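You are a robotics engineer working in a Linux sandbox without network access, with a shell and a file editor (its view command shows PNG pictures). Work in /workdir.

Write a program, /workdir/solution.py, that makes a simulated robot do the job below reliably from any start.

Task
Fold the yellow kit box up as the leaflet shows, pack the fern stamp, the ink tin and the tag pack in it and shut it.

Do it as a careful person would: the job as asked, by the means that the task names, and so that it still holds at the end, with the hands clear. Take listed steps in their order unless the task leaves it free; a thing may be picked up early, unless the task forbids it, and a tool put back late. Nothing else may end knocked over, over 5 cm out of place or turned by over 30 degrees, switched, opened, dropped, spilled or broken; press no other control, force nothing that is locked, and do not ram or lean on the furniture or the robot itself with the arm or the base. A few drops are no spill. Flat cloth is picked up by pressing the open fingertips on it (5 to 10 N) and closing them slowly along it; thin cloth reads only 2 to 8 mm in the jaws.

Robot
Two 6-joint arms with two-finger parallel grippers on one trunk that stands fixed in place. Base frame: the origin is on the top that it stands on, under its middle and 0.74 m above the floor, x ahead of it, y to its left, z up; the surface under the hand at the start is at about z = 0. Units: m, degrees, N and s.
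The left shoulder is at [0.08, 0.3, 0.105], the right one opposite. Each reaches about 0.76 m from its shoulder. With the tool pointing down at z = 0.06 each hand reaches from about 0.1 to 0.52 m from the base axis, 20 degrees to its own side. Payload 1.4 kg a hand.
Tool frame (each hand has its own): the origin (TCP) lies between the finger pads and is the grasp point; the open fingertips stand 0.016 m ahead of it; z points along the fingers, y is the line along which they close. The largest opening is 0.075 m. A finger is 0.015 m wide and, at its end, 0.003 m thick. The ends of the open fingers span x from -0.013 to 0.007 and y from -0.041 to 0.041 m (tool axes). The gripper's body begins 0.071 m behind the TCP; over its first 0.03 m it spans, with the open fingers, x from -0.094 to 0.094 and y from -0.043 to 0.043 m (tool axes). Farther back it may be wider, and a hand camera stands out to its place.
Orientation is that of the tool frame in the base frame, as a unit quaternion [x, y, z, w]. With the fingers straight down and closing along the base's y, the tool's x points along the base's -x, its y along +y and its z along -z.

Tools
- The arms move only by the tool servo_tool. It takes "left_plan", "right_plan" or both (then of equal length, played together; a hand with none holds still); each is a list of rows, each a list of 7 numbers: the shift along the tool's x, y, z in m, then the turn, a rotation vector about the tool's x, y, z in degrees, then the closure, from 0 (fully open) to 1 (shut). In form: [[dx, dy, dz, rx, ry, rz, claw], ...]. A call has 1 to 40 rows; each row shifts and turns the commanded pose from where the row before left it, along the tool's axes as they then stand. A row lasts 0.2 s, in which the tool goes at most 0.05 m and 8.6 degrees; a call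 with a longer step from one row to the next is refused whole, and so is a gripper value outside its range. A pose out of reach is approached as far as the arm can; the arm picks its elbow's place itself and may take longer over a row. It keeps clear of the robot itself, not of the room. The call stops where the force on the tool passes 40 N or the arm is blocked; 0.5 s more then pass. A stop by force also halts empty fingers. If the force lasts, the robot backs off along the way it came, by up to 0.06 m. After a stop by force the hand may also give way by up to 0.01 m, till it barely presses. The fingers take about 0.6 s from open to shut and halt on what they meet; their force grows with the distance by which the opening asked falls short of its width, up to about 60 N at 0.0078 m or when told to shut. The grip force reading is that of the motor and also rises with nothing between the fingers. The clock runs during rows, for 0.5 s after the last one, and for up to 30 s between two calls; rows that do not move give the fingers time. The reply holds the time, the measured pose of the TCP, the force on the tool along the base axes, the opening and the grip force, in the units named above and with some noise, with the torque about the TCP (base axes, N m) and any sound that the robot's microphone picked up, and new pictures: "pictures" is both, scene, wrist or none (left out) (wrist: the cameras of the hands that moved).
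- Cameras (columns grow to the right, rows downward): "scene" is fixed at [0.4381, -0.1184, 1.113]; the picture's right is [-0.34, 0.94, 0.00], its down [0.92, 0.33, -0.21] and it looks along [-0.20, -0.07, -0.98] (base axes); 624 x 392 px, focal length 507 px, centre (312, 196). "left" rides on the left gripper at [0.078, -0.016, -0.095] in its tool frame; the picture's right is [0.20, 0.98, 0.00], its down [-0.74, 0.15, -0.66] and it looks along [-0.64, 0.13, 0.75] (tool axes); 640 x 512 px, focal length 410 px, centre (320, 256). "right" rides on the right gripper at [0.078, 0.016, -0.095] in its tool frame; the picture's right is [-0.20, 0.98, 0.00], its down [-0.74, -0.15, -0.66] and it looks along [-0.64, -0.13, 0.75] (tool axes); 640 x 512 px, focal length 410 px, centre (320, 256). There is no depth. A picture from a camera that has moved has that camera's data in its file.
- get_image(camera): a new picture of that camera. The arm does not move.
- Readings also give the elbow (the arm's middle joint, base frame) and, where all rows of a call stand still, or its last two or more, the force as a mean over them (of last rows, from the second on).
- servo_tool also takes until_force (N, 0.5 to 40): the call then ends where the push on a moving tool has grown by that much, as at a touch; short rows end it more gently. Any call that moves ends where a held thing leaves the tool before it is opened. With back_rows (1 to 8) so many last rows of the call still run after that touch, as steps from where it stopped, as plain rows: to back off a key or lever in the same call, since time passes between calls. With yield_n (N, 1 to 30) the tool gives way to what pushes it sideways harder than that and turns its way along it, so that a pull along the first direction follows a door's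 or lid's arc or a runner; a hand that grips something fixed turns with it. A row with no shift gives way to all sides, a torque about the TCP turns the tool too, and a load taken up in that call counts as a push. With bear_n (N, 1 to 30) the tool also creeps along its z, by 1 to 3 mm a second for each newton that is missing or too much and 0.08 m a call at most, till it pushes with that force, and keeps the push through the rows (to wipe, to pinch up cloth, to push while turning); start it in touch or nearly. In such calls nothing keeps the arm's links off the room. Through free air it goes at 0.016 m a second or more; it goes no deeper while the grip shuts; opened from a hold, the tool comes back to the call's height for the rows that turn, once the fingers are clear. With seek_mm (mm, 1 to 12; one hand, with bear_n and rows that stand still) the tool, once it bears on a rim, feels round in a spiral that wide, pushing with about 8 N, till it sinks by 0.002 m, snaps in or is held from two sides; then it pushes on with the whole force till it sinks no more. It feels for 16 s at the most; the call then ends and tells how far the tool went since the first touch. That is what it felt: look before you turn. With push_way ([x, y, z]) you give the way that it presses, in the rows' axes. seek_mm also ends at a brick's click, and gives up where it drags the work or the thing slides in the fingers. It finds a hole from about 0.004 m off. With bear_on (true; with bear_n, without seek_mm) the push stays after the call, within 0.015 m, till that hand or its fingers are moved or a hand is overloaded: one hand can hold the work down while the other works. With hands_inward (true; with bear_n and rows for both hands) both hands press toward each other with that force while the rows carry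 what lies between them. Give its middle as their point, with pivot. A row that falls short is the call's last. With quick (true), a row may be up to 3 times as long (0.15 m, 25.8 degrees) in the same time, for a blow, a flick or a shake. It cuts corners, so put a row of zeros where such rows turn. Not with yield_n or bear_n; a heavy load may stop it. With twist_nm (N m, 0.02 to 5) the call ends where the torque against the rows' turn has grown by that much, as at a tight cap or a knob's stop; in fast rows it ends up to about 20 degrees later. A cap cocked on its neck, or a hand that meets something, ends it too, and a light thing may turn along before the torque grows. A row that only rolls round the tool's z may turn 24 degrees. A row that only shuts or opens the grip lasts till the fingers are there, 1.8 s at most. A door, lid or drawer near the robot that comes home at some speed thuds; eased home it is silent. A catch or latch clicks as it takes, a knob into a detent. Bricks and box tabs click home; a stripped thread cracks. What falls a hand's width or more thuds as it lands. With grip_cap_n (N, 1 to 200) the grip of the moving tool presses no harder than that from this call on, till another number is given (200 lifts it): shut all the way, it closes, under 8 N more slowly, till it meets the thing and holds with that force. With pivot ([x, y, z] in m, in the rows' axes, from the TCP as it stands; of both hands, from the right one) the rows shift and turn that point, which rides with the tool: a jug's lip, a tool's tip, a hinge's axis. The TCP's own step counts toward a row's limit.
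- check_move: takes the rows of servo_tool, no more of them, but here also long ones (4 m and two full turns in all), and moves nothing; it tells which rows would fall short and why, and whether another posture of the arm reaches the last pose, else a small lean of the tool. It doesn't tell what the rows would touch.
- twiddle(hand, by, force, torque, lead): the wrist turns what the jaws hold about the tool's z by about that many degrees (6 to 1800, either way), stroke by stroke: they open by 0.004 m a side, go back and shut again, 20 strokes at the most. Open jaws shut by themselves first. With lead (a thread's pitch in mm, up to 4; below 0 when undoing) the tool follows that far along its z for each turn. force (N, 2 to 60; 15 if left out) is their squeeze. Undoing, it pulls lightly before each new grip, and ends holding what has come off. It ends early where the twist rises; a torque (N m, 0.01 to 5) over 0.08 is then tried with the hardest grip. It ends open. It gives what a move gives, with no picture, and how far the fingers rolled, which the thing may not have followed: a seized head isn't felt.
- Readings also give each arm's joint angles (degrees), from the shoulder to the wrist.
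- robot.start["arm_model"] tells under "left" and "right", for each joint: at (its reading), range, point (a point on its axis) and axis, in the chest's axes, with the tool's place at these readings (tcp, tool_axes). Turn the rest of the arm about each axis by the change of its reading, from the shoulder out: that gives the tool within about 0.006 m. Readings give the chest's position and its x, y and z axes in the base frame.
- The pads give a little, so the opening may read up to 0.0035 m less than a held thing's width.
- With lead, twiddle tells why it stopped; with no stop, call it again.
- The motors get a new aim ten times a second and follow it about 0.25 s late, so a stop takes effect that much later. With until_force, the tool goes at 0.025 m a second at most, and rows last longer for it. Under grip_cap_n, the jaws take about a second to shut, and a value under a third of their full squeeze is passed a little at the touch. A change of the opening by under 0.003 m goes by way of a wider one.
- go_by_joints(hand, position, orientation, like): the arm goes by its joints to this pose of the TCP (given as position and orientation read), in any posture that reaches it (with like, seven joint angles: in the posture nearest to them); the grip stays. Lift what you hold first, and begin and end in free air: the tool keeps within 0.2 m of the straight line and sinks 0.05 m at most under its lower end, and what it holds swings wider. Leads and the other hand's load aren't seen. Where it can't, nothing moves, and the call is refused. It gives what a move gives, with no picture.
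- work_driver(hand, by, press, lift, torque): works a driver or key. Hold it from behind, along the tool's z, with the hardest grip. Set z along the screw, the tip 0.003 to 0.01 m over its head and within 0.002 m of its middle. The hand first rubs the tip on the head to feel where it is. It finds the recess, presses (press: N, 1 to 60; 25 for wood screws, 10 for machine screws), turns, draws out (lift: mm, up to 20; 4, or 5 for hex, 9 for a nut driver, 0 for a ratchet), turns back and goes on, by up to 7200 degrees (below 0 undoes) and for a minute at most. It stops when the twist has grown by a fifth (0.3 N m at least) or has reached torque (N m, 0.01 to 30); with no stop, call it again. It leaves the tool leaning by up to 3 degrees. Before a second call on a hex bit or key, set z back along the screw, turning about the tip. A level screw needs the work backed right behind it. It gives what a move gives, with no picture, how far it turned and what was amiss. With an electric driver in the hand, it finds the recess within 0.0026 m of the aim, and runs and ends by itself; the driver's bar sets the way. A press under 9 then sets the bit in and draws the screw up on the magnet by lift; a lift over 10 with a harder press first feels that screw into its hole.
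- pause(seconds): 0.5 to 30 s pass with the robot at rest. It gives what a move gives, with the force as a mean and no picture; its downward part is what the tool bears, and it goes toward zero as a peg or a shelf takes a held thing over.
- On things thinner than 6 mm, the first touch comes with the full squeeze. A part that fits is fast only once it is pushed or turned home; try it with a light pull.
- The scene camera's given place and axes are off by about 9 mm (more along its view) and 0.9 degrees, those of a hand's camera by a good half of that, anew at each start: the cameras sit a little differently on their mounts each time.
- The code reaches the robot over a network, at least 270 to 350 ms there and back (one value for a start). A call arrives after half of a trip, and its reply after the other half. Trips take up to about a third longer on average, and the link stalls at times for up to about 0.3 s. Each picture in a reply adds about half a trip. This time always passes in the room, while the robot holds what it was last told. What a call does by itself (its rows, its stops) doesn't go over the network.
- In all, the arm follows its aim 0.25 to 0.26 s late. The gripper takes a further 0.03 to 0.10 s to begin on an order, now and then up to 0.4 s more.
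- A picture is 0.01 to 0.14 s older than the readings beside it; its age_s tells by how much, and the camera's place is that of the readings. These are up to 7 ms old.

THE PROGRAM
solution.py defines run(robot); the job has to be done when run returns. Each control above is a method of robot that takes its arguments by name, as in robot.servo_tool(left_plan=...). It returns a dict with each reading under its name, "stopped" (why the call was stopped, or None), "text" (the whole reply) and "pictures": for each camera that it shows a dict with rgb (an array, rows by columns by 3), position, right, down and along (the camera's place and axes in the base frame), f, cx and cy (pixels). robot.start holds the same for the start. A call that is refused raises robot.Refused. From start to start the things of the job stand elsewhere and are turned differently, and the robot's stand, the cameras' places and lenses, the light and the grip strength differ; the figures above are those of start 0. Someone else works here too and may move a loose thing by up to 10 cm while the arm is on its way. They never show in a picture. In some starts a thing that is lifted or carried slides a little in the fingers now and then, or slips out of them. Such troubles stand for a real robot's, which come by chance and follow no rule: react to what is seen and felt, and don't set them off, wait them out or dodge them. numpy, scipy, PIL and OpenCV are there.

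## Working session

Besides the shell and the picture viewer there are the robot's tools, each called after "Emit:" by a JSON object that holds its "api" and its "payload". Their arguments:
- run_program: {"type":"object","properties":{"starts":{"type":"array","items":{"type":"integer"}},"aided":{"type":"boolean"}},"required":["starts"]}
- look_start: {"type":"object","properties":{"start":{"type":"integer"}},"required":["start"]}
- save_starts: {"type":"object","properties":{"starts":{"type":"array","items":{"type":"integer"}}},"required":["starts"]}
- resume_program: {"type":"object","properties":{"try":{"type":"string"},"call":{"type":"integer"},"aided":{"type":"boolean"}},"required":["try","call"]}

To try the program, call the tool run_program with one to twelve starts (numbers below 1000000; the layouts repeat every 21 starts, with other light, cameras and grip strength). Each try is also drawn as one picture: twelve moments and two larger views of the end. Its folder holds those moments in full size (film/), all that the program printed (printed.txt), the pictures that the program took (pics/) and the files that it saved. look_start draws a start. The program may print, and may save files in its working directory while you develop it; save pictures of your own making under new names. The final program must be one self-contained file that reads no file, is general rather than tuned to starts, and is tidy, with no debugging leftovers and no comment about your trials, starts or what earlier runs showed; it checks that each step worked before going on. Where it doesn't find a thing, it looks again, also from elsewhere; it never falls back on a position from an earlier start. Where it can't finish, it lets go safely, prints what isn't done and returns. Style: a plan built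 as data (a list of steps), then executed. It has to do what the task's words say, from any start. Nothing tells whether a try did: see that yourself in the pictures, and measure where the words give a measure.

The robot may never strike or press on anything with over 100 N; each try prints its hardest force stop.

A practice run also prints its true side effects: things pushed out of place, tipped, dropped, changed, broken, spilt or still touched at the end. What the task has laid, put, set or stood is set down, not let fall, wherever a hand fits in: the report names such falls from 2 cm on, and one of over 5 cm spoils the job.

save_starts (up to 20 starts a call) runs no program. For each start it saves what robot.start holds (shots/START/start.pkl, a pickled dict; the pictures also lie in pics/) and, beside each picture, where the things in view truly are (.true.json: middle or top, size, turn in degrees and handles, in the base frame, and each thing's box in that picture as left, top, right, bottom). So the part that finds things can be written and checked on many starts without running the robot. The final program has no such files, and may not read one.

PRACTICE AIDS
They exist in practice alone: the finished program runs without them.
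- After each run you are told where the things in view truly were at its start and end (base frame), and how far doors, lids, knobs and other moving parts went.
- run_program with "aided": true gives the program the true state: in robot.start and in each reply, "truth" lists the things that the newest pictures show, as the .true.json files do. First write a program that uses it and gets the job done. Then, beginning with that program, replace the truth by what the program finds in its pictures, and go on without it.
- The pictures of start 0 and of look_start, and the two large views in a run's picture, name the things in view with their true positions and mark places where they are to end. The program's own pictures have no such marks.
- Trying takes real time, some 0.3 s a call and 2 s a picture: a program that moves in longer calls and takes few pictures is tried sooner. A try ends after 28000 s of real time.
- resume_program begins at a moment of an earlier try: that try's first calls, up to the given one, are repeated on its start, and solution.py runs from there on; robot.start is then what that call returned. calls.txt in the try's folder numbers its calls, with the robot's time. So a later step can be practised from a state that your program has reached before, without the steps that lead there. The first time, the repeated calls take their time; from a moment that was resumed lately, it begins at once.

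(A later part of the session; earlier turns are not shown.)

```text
truly, at the end (base frame, m): yellow kit box middle [0.294, -0.061, 0.002], turned -88.0 degrees; yellow kit box inside top [0.296, -0.061, 0.003], turned -88.0 degrees; yellow t-shirt middle [0.244, 0.246, 0.029], its own corners (two of the hem, then the upper outer ends) [[0.285, 0.214, 0.001], [0.284, 0.233, 0.003], [0.235, 0.325, 0.001], [0.278, 0.208, 0.049]], the middle of its top edge [0.184, 0.173, 0.002], 19% lying open; yellow kit box wall top middle [0.221, -0.063, 0.05], turned to 90.2 degrees (shut 90.0, open 0.0); yellow kit box right side middle [0.297, -0.147, 0.026], turned to 90.7 degrees (shut 90.0, open 0.0); yellow kit box right lid wing middle [0.299, -0.143, 0.027], turned to 87.9 degrees (shut 90.0, open 0.0); yellow kit box left side middle [0.292, 0.025, 0.026], turned to 91.0 degrees (shut 90.0, open 0.0); yellow kit box left lid wing middle [0.294, 0.022, 0.027], turned to 87.9 degrees (shut 90.0, open 0.0); yellow kit box front wall middle [0.217, -0.063, 0.026], turned to 89.4 degrees (shut 90.0, open 0.0); yellow kit box inner wall middle [0.225, -0.063, 0.026], turned to 89.0 degrees (shut 90.0, open 0.0); yellow kit box lid flap middle [0.232, -0.062, 0.023], turned to 101.0 degrees (shut 90.0, open 0.0); yellow kit box left front ear middle [0.219, -0.006, 0.025], turned to 89.6 degrees (shut 90.0, open 0.0); yellow kit box lid middle [0.299, -0.06, 0.046], turned to 92.6 degrees (shut 90.0, open 0.0); yellow kit box back wall middle [0.371, -0.058, 0.026], turned to 90.4 degrees (shut 90.0, open 0.0); goods board middle [0.24, -0.422, 0.003], turned 101.0 degrees; orange t-shirt middle [0.275, -0.594, 0.032], its own corners (two of the hem, then the upper outer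 ends) [[0.243, -0.572, 0.001], [0.243, -0.592, 0.003], [0.291, -0.684, 0.001], [0.211, -0.532, 0.006]], the middle of its top edge [0.386, -0.56, 0.004], 21% lying open
truly, parts that move: yellow kit box lid flap turns from 90 (shut) to 0 (open) degrees: 0 at the start, -2.5 to 171.6 on the way, 101 at the end; yellow kit box right lid wing turns from 90 (shut) to 0 (open) degrees: -0 at the start, -0 to 109.2 on the way, 87.9 at the end; yellow kit box lid turns from 90 (shut) to 0 (open) degrees: 0.4 at the start, -3.4 to 92.6 on the way, 92.6 at the end; yellow kit box inner wall turns from 90 (shut) to 0 (open) degrees: 0 at the start, -0.4 to 112.3 on the way, 89 at the end; yellow kit box wall top turns from 90 (shut) to 0 (open) degrees: 0 at the start, 0 to 103.9 on the way, 90.2 at the end; yellow kit box left lid wing turns from 90 (shut) to 0 (open) degrees: -0 at the start, -0 to 111.2 on the way, 87.9 at the end; yellow kit box back wall turns from 90 (shut) to 0 (open) degrees: 0.3 at the start, -4.2 to 90.5 on the way, 90.4 at the end; yellow kit box left side turns from 90 (shut) to 0 (open) degrees: 0 at the start, 0 to 158.1 on the way, 91 at the end

start 44: the program ran to its end; ended at 1334 s after 655 calls; force stops 0; side effects: none; picture: runs/095_start44/film.png
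truly, at the start (base frame, m): yellow kit box middle [0.263, -0.157, 0.002], turned 16.0 degrees; fern stamp middle [0.325, -0.439, 0.015], turned 84.0 degrees; yellow kit box inside top [0.262, -0.155, 0.003], turned 16.0 degrees; ink tin middle [0.237, -0.429, 0.015], turned 84.0 degrees; tag pack middle [0.15, -0.42, 0.015], turned 84.0 degrees; orange t-shirt middle [0.271, -0.602, 0.03], its own corners (two of the hem, then the upper outer ends) [[0.243, -0.572, 0.001], [0.243, -0.592, 0.003], [0.29, -0.685, 0.001], [0.211, -0.532, 0.006]], the middle of its top edge [0.384, -0.557, 0.007], 21% lying open; yellow t-shirt middle [0.25, 0.234, 0.032], its own corners (two of the hem, then the upper outer ends) [[0.282, 0.212, 0.001], [0.282, 0.232, 0.003], [0.234, 0.324, 0.001], [0.314, 0.172, 0.006]], the middle of its top edge [0.139, 0.2, 0.004], 21% lying open; folded teal t-shirt middle [0.025, -0.625, 0.031], turned 91.0 degrees; baren knob middle [0.155, -0.78, 0.017], turned -90.0 degrees; goods board middle [0.237, -0.429, 0.003], turned 84.0 degrees; yellow kit box right lid wing middle [0.303, 0.062, 0.002], turned to 0.0 degrees (shut 90.0, open 0.0); baren cover middle [0.125, -0.885, 0.011], turned 90.0 degrees; yellow kit box lid flap middle [0.182, 0.119, 0.002], turned to 0.0 degrees (shut 90.0, open 0.0); yellow kit box lid middle [0.208, 0.031, 0.002], turned to 0.0 degrees (shut 90.0, open 0.0); yellow kit box right back ear middle [0.341, -0.03, 0.002], turned to -0.0 degrees (shut 90.0, open 0.0); yellow kit box inner wall middle [0.306, -0.306, 0.002], turned to 0.0 degrees (shut 90.0, open 0.0)
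truly, at the end (base frame, m): yellow kit box middle [0.308, -0.045, 0.002], turned -89.0 degrees; yellow kit box inside top [0.31, -0.045, 0.003], turned -89.0 degrees; yellow t-shirt middle [0.25, 0.234, 0.032], its own corners (two of the hem, then the upper outer ends) [[0.282, 0.212, 0.001], [0.282, 0.232, 0.003], [0.234, 0.324, 0.001], [0.314, 0.172, 0.006]], the middle of its top edge [0.139, 0.2, 0.004], 21% lying open; yellow kit box right side middle [0.31, -0.131, 0.026], turned to 89.8 degrees (shut 90.0, open 0.0); yellow kit box right lid wing middle [0.313, -0.128, 0.028], turned to 87.8 degrees (shut 90.0, open 0.0); yellow kit box wall top middle [0.235, -0.047, 0.05], turned to 90.6 degrees (shut 90.0, open 0.0); yellow kit box left side middle [0.306, 0.041, 0.026], turned to 90.9 degrees (shut 90.0, open 0.0); yellow kit box left lid wing middle [0.309, 0.038, 0.028], turned to 87.9 degrees (shut 90.0, open 0.0); yellow kit box front wall middle [0.231, -0.047, 0.026], turned to 89.4 degrees (shut 90.0, open 0.0); yellow kit box inner wall middle [0.238, -0.047, 0.026], turned to 88.6 degrees (shut 90.0, open 0.0); yellow kit box left front ear middle [0.233, 0.01, 0.025], turned to 89.6 degrees (shut 90.0, open 0.0); yellow kit box lid flap middle [0.244, -0.047, 0.023], turned to 93.3 degrees (shut 90.0, open 0.0); yellow kit box lid middle [0.313, -0.045, 0.046], turned to 92.2 degrees (shut 90.0, open 0.0); yellow kit box back wall middle [0.385, -0.043, 0.026], turned to 90.5 degrees (shut 90.0, open 0.0); goods board middle [0.239, -0.43, 0.003], turned 84.0 degrees; orange t-shirt middle [0.271, -0.602, 0.03], its own corners (two of the hem, then the upper outer ends) [[0.243, -0.572, 0.001], [0.243, -0.592, 0.003], [0.29, -0.685, 0.001],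 [0.211, -0.532, 0.006]], the middle of its top edge [0.384, -0.557, 0.007], 21% lying open
truly, parts that move: yellow kit box right lid wing turns from 90 (shut) to 0 (open) degrees: 0 at the start, 0 to 90.9 on the way, 87.8 at the end; yellow kit box lid flap turns from 90 (shut) to 0 (open) degrees: 0 at the start, 0 to 158.9 on the way, 93.3 at the end; yellow kit box lid turns from 90 (shut) to 0 (open) degrees: 0 at the start, -2 to 92.2 on the way, 92.2 at the end; yellow kit box right back ear turns from 90 (shut) to 0 (open) degrees: -0 at the start, -61.3 to 156.8 on the way, 90.6 at the end; yellow kit box inner wall turns from 90 (shut) to 0 (open) degrees: 0 at the start, -0.3 to 110.2 on the way, 88.6 at the end; yellow kit box left front ear turns from 90 (shut) to 0 (open) degrees: -0 at the start, -71.8 to 151.9 on the way, 89.6 at the end; yellow kit box back wall turns from 90 (shut) to 0 (open) degrees: -0 at the start, -1.9 to 90.5 on the way, 90.5 at the end; yellow kit box left side turns from 90 (shut) to 0 (open) degrees: -0 at the start, -0 to 158.8 on the way, 90.9 at the end

start 45: the program ran to its end; ended at 1231 s after 616 calls; force stops 0; side effects: none; picture: runs/095_start45/film.png
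truly, at the start (base frame, m): yellow kit box middle [0.303, -0.188, 0.002], turned -14.0 degrees; fern stamp middle [0.338, -0.431, 0.015], turned 91.0 degrees; yellow kit box inside top [0.304, -0.186, 0.003], turned -14.0 degrees; ink tin middle [0.25, -0.433, 0.015], turned 91.0 degrees; tag pack middle [0.162, -0.435, 0.015], turned 91.0 degrees; orange t-shirt middle [0.273, -0.599, 0.031], its own corners (two of the hem, then the upper outer ends) [[0.243, -0.572, 0.001], [0.243, -0.592, 0.003], [0.291, -0.685, 0.001], [0.211, -0.532, 0.006]], the middle of its top edge [0.386, -0.558, 0.005], 21% lying open; yellow t-shirt middle [0.25, 0.234, 0.032], its own corners (two of the hem, then the upper outer ends) [[0.282, 0.212, 0.001], [0.282, 0.232, 0.003], [0.234, 0.324, 0.001], [0.314, 0.172, 0.006]], the middle of its top edge [0.139, 0.2, 0.004], 21% lying open; baren knob middle [0.155, -0.78, 0.017], turned -90.0 degrees; folded teal t-shirt middle [0.025, -0.625, 0.031], turned 91.0 degrees; yellow kit box lid flap middle [0.373, 0.091, 0.002], turned to 0.0 degrees (shut 90.0, open 0.0); goods board middle [0.25, -0.433, 0.003], turned 91.0 degrees; baren cover middle [0.125, -0.885, 0.011], turned 90.0 degrees; yellow kit box lid middle [0.351, 0.003, 0.002], turned to 0.0 degrees (shut 90.0, open 0.0); yellow kit box left lid wing middle [0.254, 0.03, 0.002], turned to 0.0 degrees (shut 90.0, open 0.0); yellow kit box inner wall middle [0.265, -0.338, 0.002], turned to 0.0 degrees (shut 90.0, open 0.0); yellow kit box right lid wing middle [0.449, -0.019, 0.002], turned to 0.0 degrees (shut 90.0, open 0.0)
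truly, at the end (base frame, m): yellow kit box middle [0.291, -0.06, 0.002], turned -91.0 degrees; yellow kit box inside top [0.293, -0.06, 0.003], turned -91.0 degrees; yellow t-shirt middle [0.25, 0.234, 0.032], its own corners (two of the hem, then the upper outer ends) [[0.282, 0.212, 0.001], [0.282, 0.232, 0.003], [0.234, 0.324, 0.001], [0.314, 0.172, 0.006]], the middle of its top edge [0.139, 0.2, 0.004], 21% lying open; yellow kit box right side middle [0.29, -0.146, 0.026], turned to 90.9 degrees (shut 90.0, open 0.0); yellow kit box right lid wing middle [0.292, -0.143, 0.028], turned to 87.9 degrees (shut 90.0, open 0.0); yellow kit box wall top middle [0.218, -0.059, 0.049], turned to 91.3 degrees (shut 90.0, open 0.0); yellow kit box left side middle [0.293, 0.026, 0.026], turned to 90.6 degrees (shut 90.0, open 0.0); yellow kit box left lid wing middle [0.295, 0.023, 0.028], turned to 87.9 degrees (shut 90.0, open 0.0); yellow kit box front wall middle [0.215, -0.059, 0.026], turned to 89.4 degrees (shut 90.0, open 0.0); yellow kit box inner wall middle [0.222, -0.059, 0.026], turned to 87.8 degrees (shut 90.0, open 0.0); yellow kit box left front ear middle [0.219, -0.002, 0.025], turned to 89.6 degrees (shut 90.0, open 0.0); yellow kit box lid middle [0.296, -0.06, 0.046], turned to 92.3 degrees (shut 90.0, open 0.0); yellow kit box back wall middle [0.368, -0.062, 0.026], turned to 90.4 degrees (shut 90.0, open 0.0); goods board middle [0.25, -0.434, 0.003], turned 91.0 degrees; orange t-shirt middle [0.273, -0.599, 0.031], its own corners (two of the hem, then the upper outer ends) [[0.243, -0.572, 0.001], [0.243, -0.592, 0.003], [0.291, -0.685, 0.001], [0.211, -0.532, 0.006]], the middle of its top edge [0.386, -0.558, 0.005], 21% lying open
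truly, parts that move: yellow kit box lid flap turns from 90 (shut) to 0 (open) degrees: 0 at the start, 0 to 161.5 on the way, 94.6 at the end; yellow kit box lid turns from 90 (shut) to 0 (open) degrees: 0 at the start, -1.7 to 92.3 on the way, 92.3 at the end; yellow kit box left lid wing turns from 90 (shut) to 0 (open) degrees: 0 at the start, 0 to 102.5 on the way, 87.9 at the end; yellow kit box inner wall turns from 90 (shut) to 0 (open) degrees: 0 at the start, -0.4 to 113.1 on the way, 87.8 at the end; yellow kit box right lid wing turns from 90 (shut) to 0 (open) degrees: 0 at the start, 0 to 106.4 on the way, 87.9 at the end; yellow kit box wall top turns from 90 (shut) to 0 (open) degrees: -0 at the start, -0 to 103.5 on the way, 91.3 at the end; yellow kit box back wall turns from 90 (shut) to 0 (open) degrees: -0 at the start, -1.7 to 90.5 on the way, 90.4 at the end; yellow kit box left side turns from 90 (shut) to 0 (open) degrees: 0 at the start, 0 to 159.2 on the way, 90.6 at the end

start 46: the program ran to its end; ended at 1364 s after 649 calls; force stops 0; side effects: none; picture: runs/095_start46/film.png
truly, at the start (base frame, m): yellow kit box middle [0.292, -0.131, 0.002], turned 27.0 degrees; fern stamp middle [0.355, -0.437, 0.015], turned 76.0 degrees; yellow kit box inside top [0.291, -0.129, 0.003], turned 27.0 degrees; ink tin middle [0.269, -0.416, 0.015], turned 76.0 degrees; tag pack middle [0.184, -0.394, 0.015], turned 76.0 degrees; orange t-shirt middle [0.275, -0.596, 0.031], its own corners (two of the hem, then the upper outer ends) [[0.243, -0.572, 0.001], [0.243, -0.592, 0.003], [0.291, -0.685, 0.001], [0.211, -0.532, 0.006]], the middle of its top edge [0.387, -0.56, 0.004], 21% lying open; yellow t-shirt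 middle [0.25, 0.234, 0.032], its own corners (two of the hem, then the upper outer ends) [[0.282, 0.212, 0.001], [0.282, 0.232, 0.003], [0.234, 0.324, 0.001], [0.314, 0.172, 0.006]], the middle of its top edge [0.139, 0.2, 0.004], 21% lying open; baren knob middle [0.155, -0.78, 0.017], turned -90.0 degrees; folded teal t-shirt middle [0.025, -0.625, 0.031], turned 91.0 degrees; folded teal t-shirt middle [0.015, -0.629, 0.01], turned 89.0 degrees; yellow kit box right lid wing middle [0.291, 0.092, 0.002], turned to 0.0 degrees (shut 90.0, open 0.0); goods board middle [0.269, -0.416, 0.003], turned 76.0 degrees; baren cover middle [0.125, -0.885, 0.011], turned 90.0 degrees; yellow kit box lid flap middle [0.161, 0.125, 0.002], turned to 0.0 degrees (shut 90.0, open 0.0); yellow kit box right back ear middle [0.345, 0.009, 0.002], turned to 0.0 degrees (shut 90.0, open 0.0); yellow kit box lid middle [0.203, 0.044, 0.002], turned to 0.0 degrees (shut 90.0, open 0.0)
truly, at the end (base frame, m): yellow kit box middle [0.303, -0.059, 0.002], turned -91.0 degrees; yellow kit box inside top [0.305, -0.059, 0.003], turned -91.0 degrees; yellow t-shirt middle [0.25, 0.234, 0.032], its own corners (two of the hem, then the upper outer ends) [[0.282, 0.212, 0.001], [0.282, 0.232, 0.003], [0.234, 0.324, 0.001], [0.314, 0.172, 0.006]], the middle of its top edge [0.139, 0.2, 0.004], 21% lying open; yellow kit box right side middle [0.302, -0.145, 0.026], turned to 90.8 degrees (shut 90.0, open 0.0); yellow kit box right lid wing middle [0.304, -0.141, 0.027], turned to 87.9 degrees (shut 90.0, open 0.0); yellow kit box wall top middle [0.229, -0.057, 0.049], turned to 91.2 degrees (shut 90.0, open 0.0); yellow kit box left side middle [0.304, 0.028, 0.026], turned to 90.4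 degrees (shut 90.0, open 0.0); yellow kit box left lid wing middle [0.307, 0.024, 0.027], turned to 87.9 degrees (shut 90.0, open 0.0); yellow kit box front wall middle [0.226, -0.057, 0.026], turned to 89.4 degrees (shut 90.0, open 0.0); yellow kit box inner wall middle [0.233, -0.058, 0.026], turned to 88.0 degrees (shut 90.0, open 0.0); yellow kit box left front ear middle [0.23, 0.0, 0.025], turned to 89.6 degrees (shut 90.0, open 0.0); yellow kit box lid middle [0.308, -0.059, 0.046], turned to 92.6 degrees (shut 90.0, open 0.0); yellow kit box back wall middle [0.379, -0.06, 0.026], turned to 90.4 degrees (shut 90.0, open 0.0); goods board middle [0.269, -0.416, 0.003], turned 76.0 degrees; orange t-shirt middle [0.275, -0.596, 0.031], its own corners (two of the hem, then the upper outer ends) [[0.243, -0.572, 0.001], [0.243, -0.592, 0.003], [0.291, -0.685, 0.001], [0.211, -0.532, 0.006]], the middle of its top edge [0.387, -0.56, 0.004], 21% lying open; box leaflet middle [-0.184, 0.064, 0.133], turned 97.0 degrees
truly, parts that move: yellow kit box right lid wing turns from 90 (shut) to 0 (open) degrees: 0 at the start, 0 to 107.5 on the way, 87.9 at the end; yellow kit box lid flap turns from 90 (shut) to 0 (open) degrees: 0 at the start, 0 to 171.6 on the way, 101.1 at the end; yellow kit box right back ear turns from 90 (shut) to 0 (open) degrees: 0 at the start, -68.7 to 158.6 on the way, 90.5 at the end; yellow kit box lid turns from 90 (shut) to 0 (open) degrees: 0 at the start, -2.7 to 92.6 on the way, 92.6 at the end; yellow kit box back wall turns from 90 (shut) to 0 (open) degrees: -0 at the start, -2.3 to 90.6 on the way, 90.4 at the end; yellow kit box left side turns from 90 (shut) to 0 (open) degrees: 0 at the start, 0 to 156.1 on the way, 90.4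 at the end; yellow kit box left back ear turns from 90 (shut) to 0 (open) degrees: 0 at the start, -62.1 to 149 on the way, 90 at the end; yellow kit box right side turns from 90 (shut) to 0 (open) degrees: 0 at the start, 0 to 158.3 on the way, 90.8 at the end

start 47: the program ran to its end; ended at 305 s after 141 calls; force stops 0; side effects: kit box on the floor; tee yellow on the floor; tee yellow was pushed out of place; picture: runs/095_start47/film.png
truly, at the start (base frame, m): yellow kit box middle [0.26, 0.002, 0.002], turned -26.0 degrees; fern stamp middle [0.439, -0.33, 0.015], turned 85.0 degrees; yellow kit box inside top [0.261, 0.003, 0.003], turned -26.0 degrees; ink tin middle [0.351, -0.322, 0.015], turned 85.0 degrees; tag pack middle [0.263, -0.314, 0.015], turned 85.0 degrees; yellow kit box lid flap middle [0.388, 0.259, 0.006], turned to -0.0 degrees (shut 90.0, open 0.0); goods board middle [0.351, -0.322, 0.003], turned 85.0 degrees; yellow t-shirt middle [0.3, 0.334, 0.033], its own corners (two of the hem, then the upper outer ends) [[0.333, 0.312, 0.001], [0.332, 0.332, 0.003], [0.284, 0.424, 0.001], [0.362, 0.268, 0.008]], the middle of its top edge [0.189, 0.3, 0.004], 20% lying open; yellow kit box lid middle [0.347, 0.177, 0.004], turned to 0.6 degrees (shut 90.0, open 0.0); yellow kit box left lid wing middle [0.259, 0.225, 0.004], turned to -0.0 degrees (shut 90.0, open 0.0); yellow kit box right lid wing middle [0.439, 0.136, 0.004], turned to -0.0 degrees (shut 90.0, open 0.0); yellow kit box right front ear middle [0.314, -0.139, 0.002], turned to 0.0 degrees (shut 90.0, open 0.0); orange t-shirt middle [0.325, -0.494, 0.032], its own corners (two of the hem, then the upper outer ends) [[0.293, -0.472, 0.001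], [0.293, -0.492, 0.003], [0.341, -0.584, 0.001], [0.261, -0.432, 0.006]], the middle of its top edge [0.436, -0.46, 0.004], 21% lying open; yellow kit box back wall middle [0.305, 0.092, 0.002], turned to 0.7 degrees (shut 90.0, open 0.0); yellow kit box left back ear middle [0.206, 0.14, 0.002], turned to -0.0 degrees (shut 90.0, open 0.0); yellow kit box right back ear middle [0.404, 0.042, 0.002], turned to 0.0 degrees (shut 90.0, open 0.0)
truly, at the end (base frame, m): yellow kit box middle [0.811, 0.034, -0.705], turned -49.0 degrees; fern stamp middle [0.439, -0.33, 0.015], turned 85.0 degrees; yellow kit box inside top [0.81, 0.032, -0.707], turned -49.0 degrees; ink tin middle [0.351, -0.322, 0.015], turned 85.0 degrees; tag pack middle [0.263, -0.314, 0.015], turned 85.0 degrees; baren knob middle [0.205, -0.68, 0.017], turned -90.0 degrees; folded teal t-shirt middle [0.075, -0.525, 0.031], turned 91.0 degrees; folded teal t-shirt middle [0.065, -0.529, 0.01], turned 89.0 degrees; orange t-shirt middle [0.325, -0.494, 0.032], its own corners (two of the hem, then the upper outer ends) [[0.293, -0.472, 0.001], [0.293, -0.492, 0.003], [0.341, -0.584, 0.001], [0.261, -0.432, 0.006]], the middle of its top edge [0.436, -0.46, 0.004], 21% lying open; baren cover middle [0.175, -0.785, 0.011], turned 90.0 degrees; baren sole middle [0.15, -0.95, 0.044], turned 90.0 degrees; goods board middle [0.351, -0.322, 0.003], turned 85.0 degrees
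truly, parts that move: yellow kit box lid flap turns from 90 (shut) to 0 (open) degrees: -0 at the start, -6.7 to -0 on the way, -0.2 at the end; yellow kit box lid turns from 90 (shut) to 0 (open) degrees: 0.6 at the start, -5.1 to 1.6 on the way, -5.1 at the end; yellow kit box left lid wing turns from 90 (shut) to 0 (open) degrees: -0 at the start, -0 to -0 on the way, -0 at the end; yellow kit box right lid wing turns from 90 (shut) to 0 (open) degrees: -0 at the start, -0 to -0 on the way, 0 at the end; yellow kit box right front ear turns from 90 (shut) to 0 (open) degrees: 0 at the start, -70.9 to 0 on the way, -36.3 at the end; yellow kit box back wall turns from 90 (shut) to 0 (open) degrees: 0.7 at the start, -2.9 to 1.7 on the way, -1.2 at the end; yellow kit box left back ear turns from 90 (shut) to 0 (open) degrees: -0 at the start, -0 to 0.2 on the way, 0.2 at the end; yellow kit box right back ear turns from 90 (shut) to 0 (open) degrees: 0 at the start, -70.9 to 0.2 on the way, -36.4 at the end

start 48: the program ran to its end; ended at 758 s after 347 calls; force stops 0; side effects: none; picture: runs/095_start48/film.png
truly, at the start (base frame, m): yellow kit box middle [0.281, -0.19, 0.002], turned 10.0 degrees; fern stamp middle [0.337, -0.471, 0.015], turned 87.0 degrees; yellow kit box inside top [0.28, -0.188, 0.003], turned 10.0 degrees; ink tin middle [0.249, -0.465, 0.015], turned 87.0 degrees; tag pack middle [0.161, -0.46, 0.015], turned 87.0 degrees; folded teal t-shirt middle [0.075, -0.675, 0.031], turned 91.0 degrees; orange t-shirt middle [0.325, -0.644, 0.032], its own corners (two of the hem, then the upper outer ends) [[0.293, -0.622, 0.001], [0.293, -0.642, 0.003], [0.341, -0.734, 0.001], [0.261, -0.582, 0.006]], the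 middle of its top edge [0.436, -0.61, 0.004], 21% lying open; yellow t-shirt middle [0.3, 0.184, 0.032], its own corners (two of the hem, then the upper outer ends) [[0.332, 0.162, 0.001], [0.332, 0.182, 0.003], [0.284, 0.274, 0.001], [0.364, 0.122, 0.006]], the middle of its top edge [0.189, 0.15, 0.004], 21% lying open; goods board middle [0.249, -0.465, 0.003], turned 87.0 degrees; baren knob middle [0.205, -0.83, 0.017], turned -90.0 degrees; yellow kit box lid flap middle [0.23, 0.093, 0.003], turned to 0.0 degrees (shut 90.0, open 0.0); yellow kit box right lid wing middle [0.344, 0.024, 0.002], turned to -0.0 degrees (shut 90.0, open 0.0); baren cover middle [0.175, -0.935, 0.011], turned 90.0 degrees; yellow kit box inner wall middle [0.308, -0.342, 0.002], turned to 0.0 degrees (shut 90.0, open 0.0); yellow kit box left front ear middle [0.19, -0.31, 0.002], turned to -0.0 degrees (shut 90.0, open 0.0); yellow kit box lid middle [0.246, 0.004, 0.002], turned to 0.4 degrees (shut 90.0, open 0.0)
truly, at the end (base frame, m): yellow kit box middle [0.255, -0.272, 0.009], turned -153.0 degrees; yellow kit box inside top [0.256, -0.273, 0.011], turned -153.0 degrees; ink tin middle [0.252, -0.489, 0.015], turned 88.0 degrees; tag pack middle [0.163, -0.485, 0.015], turned 87.0 degrees; yellow kit box right side middle [0.177, -0.31, 0.037], turned to 87.7 degrees (shut 90.0, open 0.0); yellow kit box right front ear middle [0.17, -0.23, 0.033], turned to 88.3 degrees (shut 90.0, open 0.0); yellow kit box right back ear middle [0.235, -0.363, 0.041], turned to 89.2 degrees (shut 90.0, open 0.0); yellow kit box inner wall middle [0.217, -0.192, 0.059], turned to 71.1 degrees (shut 90.0, open 0.0); yellow kit box wall top middle [0.208, -0.174, 0.045], turned to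 32.7 degrees (shut 90.0, open 0.0); yellow kit box front wall middle [0.214, -0.189, 0.024], turned to 51.7 degrees (shut 90.0, open 0.0); yellow kit box back wall middle [0.3, -0.362, 0.015], turned to 1.5 degrees (shut 90.0, open 0.0); yellow t-shirt middle [0.3, 0.183, 0.032], its own corners (two of the hem, then the upper outer ends) [[0.332, 0.162, 0.001], [0.332, 0.182, 0.003], [0.284, 0.274, 0.001], [0.366, 0.122, 0.006]], the middle of its top edge [0.188, 0.148, 0.003], 21% lying open; yellow kit box left front ear middle [0.274, -0.179, 0.028], turned to 88.9 degrees (shut 90.0, open 0.0); yellow kit box left back ear middle [0.342, -0.31, 0.035], turned to 87.8 degrees (shut 90.0, open 0.0); yellow kit box left side middle [0.333, -0.231, 0.03], turned to 88.7 degrees (shut 90.0, open 0.0); yellow kit box right lid wing middle [0.255, -0.494, 0.028], turned to 1.0 degrees (shut 90.0, open 0.0)
truly, parts that move: yellow kit box lid flap turns from 90 (shut) to 0 (open) degrees: 0 at the start, 0 to 1.1 on the way, 1.1 at the end; yellow kit box right lid wing turns from 90 (shut) to 0 (open) degrees: -0 at the start, -0 to 1 on the way, 1 at the end; yellow kit box inner wall turns from 90 (shut) to 0 (open) degrees: 0 at the start, -0.3 to 124.8 on the way, 71.1 at the end; yellow kit box left front ear turns from 90 (shut) to 0 (open) degrees: -0 at the start, -69.6 to 155.7 on the way, 88.9 at the end; yellow kit box lid turns from 90 (shut) to 0 (open) degrees: 0.4 at the start, -2 to 3.1 on the way, 0.5 at the end; yellow kit box wall top turns from 90 (shut) to 0 (open) degrees: 0 at the start, 0 to 60.3 on the way, 32.7 at the end; yellow kit box back wall turns from 90 (shut) to 0 (open) degrees: 0.1 at the start, -2.1 to 2.2 on the way, 1.5 at the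 end; yellow kit box left side turns from 90 (shut) to 0 (open) degrees: 0 at the start, 0 to 158.3 on the way, 88.7 at the end

start 49: the program ran to its end; ended at 1211 s after 572 calls; force stops 0; side effects: none; picture: runs/095_start49/film.png
truly, at the start (base frame, m): yellow kit box middle [0.264, -0.109, 0.002], turned 32.0 degrees; fern stamp middle [0.378, -0.389, 0.015], turned 90.0 degrees; yellow kit box inside top [0.263, -0.108, 0.003], turned 32.0 degrees; ink tin middle [0.29, -0.39, 0.015], turned 90.0 degrees; tag pack middle [0.202, -0.39, 0.015], turned 90.0 degrees; yellow kit box inner wall middle [0.346, -0.241, 0.002], turned to 0.0 degrees (shut 90.0, open 0.0); yellow t-shirt middle [0.3, 0.234, 0.032], its own corners (two of the hem, then the upper outer ends) [[0.332, 0.212, 0.001], [0.332, 0.232, 0.003], [0.284, 0.324, 0.001], [0.364, 0.172, 0.006]], the middle of its top edge [0.189, 0.2, 0.004], 21% lying open; yellow kit box wall top middle [0.332, -0.218, 0.002], turned to -0.0 degrees (shut 90.0, open 0.0); yellow kit box front wall middle [0.317, -0.195, 0.002], turned to -0.0 degrees (shut 90.0, open 0.0); goods board middle [0.29, -0.39, 0.003], turned 90.0 degrees; yellow kit box right front ear middle [0.412, -0.138, 0.002], turned to -0.0 degrees (shut 90.0, open 0.0); yellow kit box left front ear middle [0.224, -0.255, 0.002], turned to -0.0 degrees (shut 90.0, open 0.0); yellow kit box right lid wing middle [0.243, 0.113, 0.002], turned to 0.0 degrees (shut 90.0, open 0.0); yellow kit box right side middle [0.357, -0.051, 0.002], turned to 0.0 degrees (shut 90.0, open 0.0); yellow kit box left side middle [0.17, -0.168, 0.002], turned to 0.0 degrees (shut 90.0, open 0.0); yellow kit box right back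 ear middle [0.304, 0.034, 0.002], turned to 0.0 degrees (shut 90.0, open 0.0)
truly, at the end (base frame, m): yellow kit box middle [0.309, -0.064, 0.002], turned -85.0 degrees; yellow kit box inside top [0.311, -0.064, 0.003], turned -85.0 degrees; yellow t-shirt middle [0.3, 0.234, 0.032], its own corners (two of the hem, then the upper outer ends) [[0.332, 0.212, 0.001], [0.332, 0.232, 0.003], [0.284, 0.324, 0.001], [0.364, 0.172, 0.006]], the middle of its top edge [0.188, 0.2, 0.004], 21% lying open; yellow kit box wall top middle [0.236, -0.07, 0.05], turned to 90.0 degrees (shut 90.0, open 0.0); yellow kit box right side middle [0.317, -0.151, 0.026], turned to 89.5 degrees (shut 90.0, open 0.0); yellow kit box right lid wing middle [0.319, -0.146, 0.028], turned to 87.8 degrees (shut 90.0, open 0.0); yellow kit box front wall middle [0.233, -0.071, 0.026], turned to 89.4 degrees (shut 90.0, open 0.0); yellow kit box inner wall middle [0.24, -0.07, 0.026], turned to 89.2 degrees (shut 90.0, open 0.0); yellow kit box left side middle [0.302, 0.022, 0.026], turned to 89.5 degrees (shut 90.0, open 0.0); yellow kit box left lid wing middle [0.305, 0.018, 0.028], turned to 87.8 degrees (shut 90.0, open 0.0); yellow kit box lid flap middle [0.244, -0.07, 0.023], turned to 89.5 degrees (shut 90.0, open 0.0); yellow kit box lid middle [0.314, -0.064, 0.046], turned to 92.5 degrees (shut 90.0, open 0.0); yellow kit box left front ear middle [0.231, -0.013, 0.026], turned to 89.6 degrees (shut 90.0, open 0.0); goods board middle [0.288, -0.39, 0.003], turned 90.0 degrees; yellow kit box back wall middle [0.386, -0.058, 0.026], turned to 90.2 degrees (shut 90.0, open 0.0); orange t-shirt middle [0.325, -0.594, 0.032], its own corners (two of the hem, then the upper outer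 ends) [[0.293, -0.572, 0.001], [0.293, -0.592, 0.003], [0.341, -0.684, 0.001], [0.261, -0.532, 0.006]], the middle of its top edge [0.436, -0.56, 0.004], 21% lying open
truly, parts that move: yellow kit box inner wall turns from 90 (shut) to 0 (open) degrees: 0 at the start, -0.3 to 112.1 on the way, 89.2 at the end; yellow kit box wall top turns from 90 (shut) to 0 (open) degrees: -0 at the start, -0 to 97.5 on the way, 90 at the end; yellow kit box front wall turns from 90 (shut) to 0 (open) degrees: -0 at the start, -0 to 91.4 on the way, 89.4 at the end; yellow kit box right front ear turns from 90 (shut) to 0 (open) degrees: -0 at the start, -47.6 to 153 on the way, 89.6 at the end; yellow kit box left front ear turns from 90 (shut) to 0 (open) degrees: -0 at the start, -54.3 to 152.7 on the way, 89.6 at the end; yellow kit box right lid wing turns from 90 (shut) to 0 (open) degrees: 0 at the start, 0 to 107.9 on the way, 87.8 at the end; yellow kit box right side turns from 90 (shut) to 0 (open) degrees: 0 at the start, 0 to 152 on the way, 89.5 at the end; yellow kit box left side turns from 90 (shut) to 0 (open) degrees: 0 at the start, 0 to 153.9 on the way, 89.5 at the end

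start 50: the program ran to its end; ended at 393 s after 159 calls; force stops 0; side effects: none; picture: runs/095_start50/film.png
truly, at the start (base frame, m): yellow kit box middle [0.202, -0.104, 0.002], turned -2.0 degrees; fern stamp middle [0.346, -0.433, 0.015], turned 84.0 degrees; yellow kit box inside top [0.202, -0.103, 0.003], turned -2.0 degrees; ink tin middle [0.258, -0.424, 0.015], turned 84.0 degrees; tag pack middle [0.171, -0.414, 0.015], turned 84.0 degrees; orange t-shirt middle [0.271, -0.603, 0.03], its own corners (two of the hem, then the upper outer ends) [[0.243, -0.572, 0.001], [0.243, -0.592, 0.003], [0.291, -0.685, 0.001], [0.211, -0.532, 0.006]], the middle of its top edge [0.384, -0.557, 0.007], 21% lying open; yellow t-shirt middle [0.25, 0.234, 0.033], its own corners (two of the hem, then the upper outer ends) [[0.282, 0.212, 0.001], [0.282, 0.232, 0.003], [0.234, 0.324, 0.001], [0.313, 0.173, 0.007]], the middle of its top edge [0.137, 0.201, 0.008], 20% lying open; folded teal t-shirt middle [0.025, -0.625, 0.031], turned 91.0 degrees; folded teal t-shirt middle [0.015, -0.629, 0.01], turned 89.0 degrees; goods board middle [0.258, -0.424, 0.003], turned 84.0 degrees; yellow kit box lid flap middle [0.209, 0.183, 0.005], turned to -0.0 degrees (shut 90.0, open 0.0); yellow kit box right lid wing middle [0.307, 0.092, 0.004], turned to -0.0 degrees (shut 90.0, open 0.0); baren cover middle [0.125, -0.885, 0.011], turned 90.0 degrees; yellow kit box lid middle [0.207, 0.092, 0.004], turned to 0.6 degrees (shut 90.0, open 0.0); yellow kit box right back ear middle [0.315, -0.007, 0.002], turned to -0.0 degrees (shut 90.0, open 0.0); yellow kit box left lid wing middle [0.107, 0.097, 0.004], turned to -0.0 degrees (shut 90.0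, open 0.0)
truly, at the end (base frame, m): yellow kit box middle [0.236, -0.161, 0.002], turned 3.0 degrees; fern stamp middle [0.346, -0.433, 0.015], turned 84.0 degrees; yellow kit box inside top [0.236, -0.159, 0.004], turned 3.0 degrees; ink tin middle [0.258, -0.424, 0.015], turned 84.0 degrees; tag pack middle [0.171, -0.414, 0.015], turned 84.0 degrees; orange t-shirt middle [0.271, -0.603, 0.03], its own corners (two of the hem, then the upper outer ends) [[0.243, -0.572, 0.001], [0.243, -0.592, 0.003], [0.291, -0.685, 0.001], [0.211, -0.532, 0.006]], the middle of its top edge [0.384, -0.557, 0.007], 21% lying open; yellow t-shirt middle [0.243, 0.235, 0.025], its own corners (two of the hem, then the upper outer ends) [[0.298, 0.212, 0.001], [0.289, 0.234, 0.002], [0.234, 0.326, 0.001], [0.327, 0.132, 0.001]], the middle of its top edge [0.195, 0.191, 0.01], 23% lying open; folded teal t-shirt middle [0.025, -0.625, 0.031], turned 91.0 degrees; folded teal t-shirt middle [0.015, -0.629, 0.01], turned 89.0 degrees; baren knob middle [0.155, -0.78, 0.017], turned -90.0 degrees; goods board middle [0.258, -0.424, 0.003], turned 84.0 degrees; yellow kit box lid flap middle [0.223, 0.126, 0.008], turned to -1.5 degrees (shut 90.0, open 0.0); baren cover middle [0.125, -0.885, 0.011], turned 90.0 degrees; yellow kit box right lid wing middle [0.327, 0.043, 0.006], turned to -0.0 degrees (shut 90.0, open 0.0); yellow kit box inner wall middle [0.243, -0.316, 0.002], turned to 0.0 degrees (shut 90.0, open 0.0); yellow kit box lid middle [0.227, 0.035, 0.006], turned to 0.6 degrees (shut 90.0, open 0.0)
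truly, parts that move: yellow kit box lid flap turns from 90 (shut) to 0 (open) degrees: -0 at the start, -9.5 to 0.1 on the way, -1.5 at the end; yellow kit box right lid wing turns from 90 (shut) to 0 (open) degrees: -0 at the start, -0 to -0 on the way, -0 at the end; yellow kit box lid turns from 90 (shut) to 0 (open) degrees: 0.6 at the start, -4.8 to 1.1 on the way, 0.6 at the end; yellow kit box right back ear turns from 90 (shut) to 0 (open) degrees: -0 at the start, -35.4 to 0.1 on the way, -15.4 at the end; yellow kit box left lid wing turns from 90 (shut) to 0 (open) degrees: -0 at the start, -0 to 0.1 on the way, 0.1 at the end; yellow kit box back wall turns from 90 (shut) to 0 (open) degrees: 0.6 at the start, -6.4 to 1.1 on the way, 0.6 at the end; yellow kit box left side turns from 90 (shut) to 0 (open) degrees: 0 at the start, 0 to 0.4 on the way, 0.4 at the end; yellow kit box left back ear turns from 90 (shut) to 0 (open) degrees: -0 at the start, -0 to 0.2 on the way, 0.2 at the end

start 51: the program ran to its end; ended at 1511 s after 705 calls; force stops 0; side effects: none; picture: runs/095_start51/film.png
truly, at the start (base frame, m): yellow kit box middle [0.251, -0.153, 0.002], turned 10.0 degrees; fern stamp middle [0.301, -0.481, 0.015], turned 72.0 degrees; yellow kit box inside top [0.251, -0.151, 0.003], turned 10.0 degrees; ink tin middle [0.217, -0.455, 0.015], turned 72.0 degrees; tag pack middle [0.133, -0.428, 0.015], turned 72.0 degrees; folded teal t-shirt middle [0.075, -0.675, 0.031], turned 91.0 degrees; orange t-shirt middle [0.325, -0.644, 0.032], its own corners (two of the hem, then the upper outer ends) [[0.293, -0.622, 0.001], [0.293, -0.642, 0.003], [0.341, -0.734, 0.001], [0.261, -0.582, 0.006]], the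 middle of its top edge [0.436, -0.61, 0.004], 21% lying open; yellow t-shirt middle [0.3, 0.184, 0.032], its own corners (two of the hem, then the upper outer ends) [[0.332, 0.162, 0.001], [0.332, 0.182, 0.003], [0.284, 0.274, 0.001], [0.365, 0.122, 0.006]], the middle of its top edge [0.188, 0.151, 0.007], 21% lying open; goods board middle [0.217, -0.455, 0.003], turned 72.0 degrees; yellow kit box right lid wing middle [0.315, 0.061, 0.003], turned to 0.0 degrees (shut 90.0, open 0.0); yellow kit box lid flap middle [0.2, 0.13, 0.004], turned to -0.0 degrees (shut 90.0, open 0.0); yellow kit box lid middle [0.216, 0.04, 0.003], turned to 0.6 degrees (shut 90.0, open 0.0); baren cover middle [0.175, -0.935, 0.011], turned 90.0 degrees; yellow kit box inner wall middle [0.278, -0.306, 0.002], turned to 0.0 degrees (shut 90.0, open 0.0); yellow kit box right back ear middle [0.342, -0.035, 0.002], turned to 0.0 degrees (shut 90.0, open 0.0); yellow kit box left front ear middle [0.16, -0.273, 0.002], turned to 0.4 degrees (shut 90.0, open 0.0)
truly, at the end (base frame, m): yellow kit box middle [0.304, -0.047, 0.002], turned -90.0 degrees; yellow kit box inside top [0.306, -0.046, 0.003], turned -90.0 degrees; yellow t-shirt middle [0.314, 0.223, 0.032], its own corners (two of the hem, then the upper outer ends) [[0.305, 0.185, 0.001], [0.309, 0.202, 0.003], [0.265, 0.236, 0.01], [0.317, 0.144, 0.009]], the middle of its top edge [0.306, 0.182, 0.049], 18% lying open; yellow kit box right side middle [0.304, -0.133, 0.026], turned to 89.8 degrees (shut 90.0, open 0.0); yellow kit box right lid wing middle [0.307, -0.129, 0.028], turned to 87.8 degrees (shut 90.0, open 0.0); yellow kit box wall top middle [0.23, -0.047, 0.05], turned to 90.4 degrees (shut 90.0, open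 0.0); yellow kit box left side middle [0.303, 0.04, 0.026], turned to 90.8 degrees (shut 90.0, open 0.0); yellow kit box left lid wing middle [0.306, 0.036, 0.028], turned to 87.9 degrees (shut 90.0, open 0.0); yellow kit box front wall middle [0.227, -0.047, 0.026], turned to 89.4 degrees (shut 90.0, open 0.0); yellow kit box inner wall middle [0.234, -0.047, 0.026], turned to 88.7 degrees (shut 90.0, open 0.0); yellow kit box lid flap middle [0.239, -0.047, 0.023], turned to 93.6 degrees (shut 90.0, open 0.0); yellow kit box left front ear middle [0.23, 0.01, 0.025], turned to 89.6 degrees (shut 90.0, open 0.0); yellow kit box lid middle [0.308, -0.046, 0.046], turned to 92.2 degrees (shut 90.0, open 0.0); yellow kit box back wall middle [0.38, -0.046, 0.026], turned to 90.5 degrees (shut 90.0, open 0.0); goods board middle [0.218, -0.456, 0.003], turned 73.0 degrees; box leaflet middle [-0.172, 0.015, 0.133], turned 94.0 degrees
truly, parts that move: yellow kit box right lid wing turns from 90 (shut) to 0 (open) degrees: 0 at the start, 0 to 92.5 on the way, 87.8 at the end; yellow kit box lid flap turns from 90 (shut) to 0 (open) degrees: -0 at the start, -1.1 to 159.2 on the way, 93.6 at the end; yellow kit box lid turns from 90 (shut) to 0 (open) degrees: 0.6 at the start, -2.7 to 92.2 on the way, 92.2 at the end; yellow kit box inner wall turns from 90 (shut) to 0 (open) degrees: 0 at the start, -0.4 to 112.3 on the way, 88.7 at the end; yellow kit box right back ear turns from 90 (shut) to 0 (open) degrees: 0 at the start, -65.9 to 154.2 on the way, 90 at the end; yellow kit box left front ear turns from 90 (shut) to 0 (open) degrees: 0.4 at the start, -62.8 to 154.5 on the way, 89.6 at the end; yellow kit box wall top turns from 90 (shut) to 0 (open) degrees: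 0 at the start, 0 to 104.4 on the way, 90.4 at the end; yellow kit box back wall turns from 90 (shut) to 0 (open) degrees: 0.2 at the start, -4.7 to 90.5 on the way, 90.5 at the end

start 52: the program ran to its end; ended at 1298 s after 624 calls; force stops 0; side effects: none; picture: runs/095_start52/film.png
truly, at the start (base frame, m): yellow kit box middle [0.278, -0.139, 0.002], turned -22.0 degrees; fern stamp middle [0.402, -0.389, 0.015], turned 90.0 degrees; yellow kit box inside top [0.279, -0.138, 0.003], turned -22.0 degrees; ink tin middle [0.314, -0.389, 0.015], turned 90.0 degrees; tag pack middle [0.226, -0.389, 0.015], turned 90.0 degrees; yellow t-shirt middle [0.3, 0.284, 0.032], its own corners (two of the hem, then the upper outer ends) [[0.332, 0.262, 0.001], [0.332, 0.282, 0.003], [0.284, 0.374, 0.001], [0.364, 0.222, 0.006]], the middle of its top edge [0.189, 0.25, 0.004], 21% lying open; yellow kit box right front ear middle [0.342, -0.276, 0.002], turned to -0.0 degrees (shut 90.0, open 0.0); yellow kit box right side middle [0.381, -0.181, 0.002], turned to 0.0 degrees (shut 90.0, open 0.0); goods board middle [0.314, -0.389, 0.003], turned 90.0 degrees; yellow kit box lid flap middle [0.387, 0.126, 0.002], turned to 0.0 degrees (shut 90.0, open 0.0); yellow kit box front wall middle [0.24, -0.233, 0.002], turned to -0.0 degrees (shut 90.0, open 0.0); yellow kit box wall top middle [0.23, -0.258, 0.002], turned to -0.0 degrees (shut 90.0, open 0.0); yellow kit box inner wall middle [0.22, -0.283, 0.002], turned to 0.0 degrees (shut 90.0, open 0.0); yellow kit box right back ear middle [0.419, -0.088, 0.002], turned to 0.0 degrees (shut 90.0, open 0.0); orange t-shirt middle [0.325, -0.544, 0.032], its own corners (two of the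 hem, then the upper outer ends) [[0.293, -0.522, 0.001], [0.293, -0.542, 0.003], [0.341, -0.634, 0.001], [0.261, -0.482, 0.006]], the middle of its top edge [0.436, -0.51, 0.004], 21% lying open; yellow kit box left lid wing middle [0.261, 0.083, 0.002], turned to 0.0 degrees (shut 90.0, open 0.0)
truly, at the end (base frame, m): yellow kit box middle [0.304, -0.058, 0.002], turned -87.0 degrees; yellow kit box inside top [0.305, -0.058, 0.003], turned -87.0 degrees; yellow kit box wall top middle [0.23, -0.062, 0.05], turned to 90.0 degrees (shut 90.0, open 0.0); yellow kit box right side middle [0.308, -0.144, 0.026], turned to 90.1 degrees (shut 90.0, open 0.0); yellow kit box right lid wing middle [0.31, -0.141, 0.028], turned to 87.8 degrees (shut 90.0, open 0.0); yellow kit box left side middle [0.299, 0.028, 0.026], turned to 89.5 degrees (shut 90.0, open 0.0); yellow kit box left lid wing middle [0.302, 0.025, 0.028], turned to 87.8 degrees (shut 90.0, open 0.0); yellow kit box front wall middle [0.227, -0.062, 0.026], turned to 89.4 degrees (shut 90.0, open 0.0); yellow kit box inner wall middle [0.234, -0.062, 0.026], turned to 89.1 degrees (shut 90.0, open 0.0); yellow t-shirt middle [0.3, 0.284, 0.032], its own corners (two of the hem, then the upper outer ends) [[0.332, 0.262, 0.001], [0.332, 0.282, 0.003], [0.284, 0.374, 0.001], [0.364, 0.222, 0.006]], the middle of its top edge [0.189, 0.25, 0.004], 21% lying open; yellow kit box lid flap middle [0.241, -0.061, 0.023], turned to 99.0 degrees (shut 90.0, open 0.0); yellow kit box left front ear middle [0.227, -0.004, 0.026], turned to 89.6 degrees (shut 90.0, open 0.0); yellow kit box lid middle [0.308, -0.058, 0.046], turned to 92.5 degrees (shut 90.0, open 0.0); yellow kit box back wall middle [0.38, -0.054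, 0.026], turned to 90.4 degrees (shut 90.0, open 0.0); goods board middle [0.316, -0.389, 0.003], turned 90.0 degrees; orange t-shirt middle [0.325, -0.544, 0.032], its own corners (two of the hem, then the upper outer ends) [[0.293, -0.522, 0.001], [0.293, -0.542, 0.003], [0.341, -0.634, 0.001], [0.261, -0.482, 0.006]], the middle of its top edge [0.436, -0.51, 0.004], 21% lying open
truly, parts that move: yellow kit box right front ear turns from 90 (shut) to 0 (open) degrees: -0 at the start, -69.9 to 155 on the way, 89.6 at the end; yellow kit box right side turns from 90 (shut) to 0 (open) degrees: 0 at the start, 0 to 158.3 on the way, 90.1 at the end; yellow kit box lid flap turns from 90 (shut) to 0 (open) degrees: 0 at the start, 0 to 168 on the way, 99 at the end; yellow kit box front wall turns from 90 (shut) to 0 (open) degrees: -0 at the start, -0 to 91.1 on the way, 89.4 at the end; yellow kit box wall top turns from 90 (shut) to 0 (open) degrees: -0 at the start, -0 to 101 on the way, 90 at the end; yellow kit box inner wall turns from 90 (shut) to 0 (open) degrees: 0 at the start, -0.5 to 112.5 on the way, 89.1 at the end; yellow kit box right back ear turns from 90 (shut) to 0 (open) degrees: 0 at the start, -69.9 to 149 on the way, 89.6 at the end; yellow kit box left lid wing turns from 90 (shut) to 0 (open) degrees: 0 at the start, 0 to 107.5 on the way, 87.8 at the end
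```

```bash
cd /workdir; ./s 095 | cut -c1-200; ./t 095_start48 "crease the top" | cut -c1-200 | head -40; ./t 095_start47 "free the flap" | cut -c1-200 | head -30
```

```text
runs/095_start41: @552 shut the lid [28m] @568 end t=1168.7 
runs/095_start42: @591 shut the lid [32m] @607 end t=1280.2 
      1 fold the left front ear in: the left arm cannot go where it should
runs/095_start43: @594 shut the lid [37m] @611 end t=1279.2 
      1 tug 1 parted True
runs/095_start44: @637 shut the lid [34m] @655 end t=1332.6 
runs/095_start45: @598 shut the lid [30m] @616 end t=1229.3 
runs/095_start46: @632 shut the lid [33m] @649 end t=1361.8 
runs/095_start47: @115 turn the box to face the robot [21m] @141 end t=304.4 
      1 tug 1 parted True
      2 turn the box to face the robot: the box cannot be made out
      1 NOT DONE turn the box to face the robot
runs/095_start48: @264 roll the front wall over [16m] @347 end t=756.9 
      1 roll the front wall over: the box cannot be made out
      3 roll the front wall over: the box is not where it was
      1 NOT DONE roll the front wall over
runs/095_start49: @556 shut the lid [31m] @572 end t=1208.8 
runs/095_start50: @51 free the flap from the cloth [4m] @159 end t=392.7 
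      1 tug 1 parted False
      1 tug 0 parted False
      1 tug 1 parted False
      1 tug 0 parted False
      1 NOT DONE free the flap from the cloth
runs/095_start51: @687 shut the lid [53m] @705 end t=1509.0 
      1 tug 1 parted False
      1 tug 0 parted False
runs/095_start52: @606 shut the lid [31m] @624 end t=1295.8 
      1 fold the back wall up: the box is not where it was
== @205 crease the top of the front wall [13m]
   @223 see1 0.92 324.4,-63.3,-90.7 FW~7 IW~0
   @243 see3 0.89 326.5,-64.2,-90.7 FW~21 IW~64
== @243 fold the front wall up [15m]
   @264 see3 0.83 327.3,-64.2,-90.4 FW~48 IW~54
== @264 roll the front wall over [16m]
   @271 see1 0.67 327.1,-59.4,-90.2
   @289 see3 0.01 327.1,-59.4,-90.2 FW~90 IW~180 LS~90 RS~90
   @289 see3 0.00 327.1,-59.4,-90.2 FW~90 IW~180 LS~90 RS~90
   @289 see3 0.01 234.0,-150.0,-111.2 FW~50 IW~60 LS~90 RS~90
   @289 see3 0.01 237.0,-153.0,-111.2 FW~48 IW~55 LS~90 RS~90
   @289 see3 0.25 237.0,-291.0,-150.2 FW~80 IW~75 LS~90 RS~90
   @289 see3 0.24 237.0,-291.0,-150.2 FW~80 IW~60 LS~90 RS~90
   @289 see3 0.25 249.0,-291.0,-159.2 FW~80 IW~75 LS~90 RS~90
   @289 see3 0.17 249.0,-291.0,-159.2 FW~40 IW~90 LS~90 RS~90
roll the front wall over: the box cannot be made out
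   @301 see3 0.01 327.1,-59.4,-90.2 FW~70 IW~105 LS~90 RS~90
   @301 see3 0.00 237.0,-153.0,-111.2 FW~60 IW~45 LS~90 RS~90
   @301 see3 0.29 234.0,-291.0,-150.2 FW~60 IW~90 LS~90 RS~90
   @301 see3 0.27 240.0,-294.0,-159.2 FW~70 IW~75 LS~90 RS~90
   @303 see1 0.00 327.1,-59.4,-90.2 FW~70 IW~30 LS~90 RS~90
   @303 see1 0.01 261.0,-171.0,-111.2 FW~70 IW~30 LS~90 RS~90
   @303 see1 0.88 253.5,-275.6,-152.8 FW~24 IW~150 LS~94 RS~94
   @308 see3 0.56 253.9,-268.6,-153.5 FW~39 IW~113 LS~97 RS~91
   @310 see1 0.26 253.9,-268.6,-153.5
roll the front wall over: the box is not where it was
   @321 see3 0.61 253.3,-266.5,-153.5
   @323 see1 0.24 253.3,-266.5,-153.5
roll the front wall over: the box is not where it was
   @334 see3 0.63 251.8,-264.6,-153.8
   @336 see1 0.20 251.8,-264.6,-153.8
roll the front wall over: the box is not where it was
   @347 see3 0.64 251.9,-263.0,-153.9
NOT DONE roll the front wall over
== @347 end t=756.9
== @76 free the flap from the cloth [4m]
   @89 see3 0.86 237.5,-49.8,-29.0 BW~-2 L~3 RS~91
tug 1 parted True
   @113 see3 0.86 243.3,-48.5,-30.0 BW~0 L~3 RS~91
== @115 turn the box to face the robot [21m]
#124 stand_back lF0,0,1 w0 rF1,0,0 w0    heard: thud
   @128 see3 0.01 320.0,-62.0,-90.0 RS~90
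   @128 see3 0.01 320.0,-62.0,-90.0 RS~90
   @128 see3 0.02 372.0,57.0,-93.0 RS~90
   @128 see3 0.02 372.0,57.0,-93.0 RS~90
   @128 see3 0.02 555.0,21.0,-66.0 RS~90
   @128 see3 0.02 555.0,21.0,-66.0 RS~90
   @128 see3 0.04 672.0,48.0,-78.0 RS~90
   @128 see3 0.04 672.0,48.0,-78.0 RS~90
turn the box to face the robot: the box cannot be made out
   @139 see3 0.01 320.0,-62.0,-90.0 RS~90
   @139 see3 0.02 363.0,60.0,-90.0 RS~90
   @139 see3 0.02 555.0,21.0,-66.0 RS~90
   @139 see3 0.04 672.0,48.0,-78.0 RS~90
   @141 see1 0.05 320.0,-62.0,-90.0 RS~90
   @141 see1 0.08 438.0,-9.0,-72.0 RS~90
   @141 see1 0.07 555.0,21.0,-66.0 RS~90
   @141 see1 0.09 672.0,48.0,-78.0 RS~90
turn the box to face the robot: the box cannot be made out
NOT DONE turn the box to face the robot
== @141 end t=304.4
```

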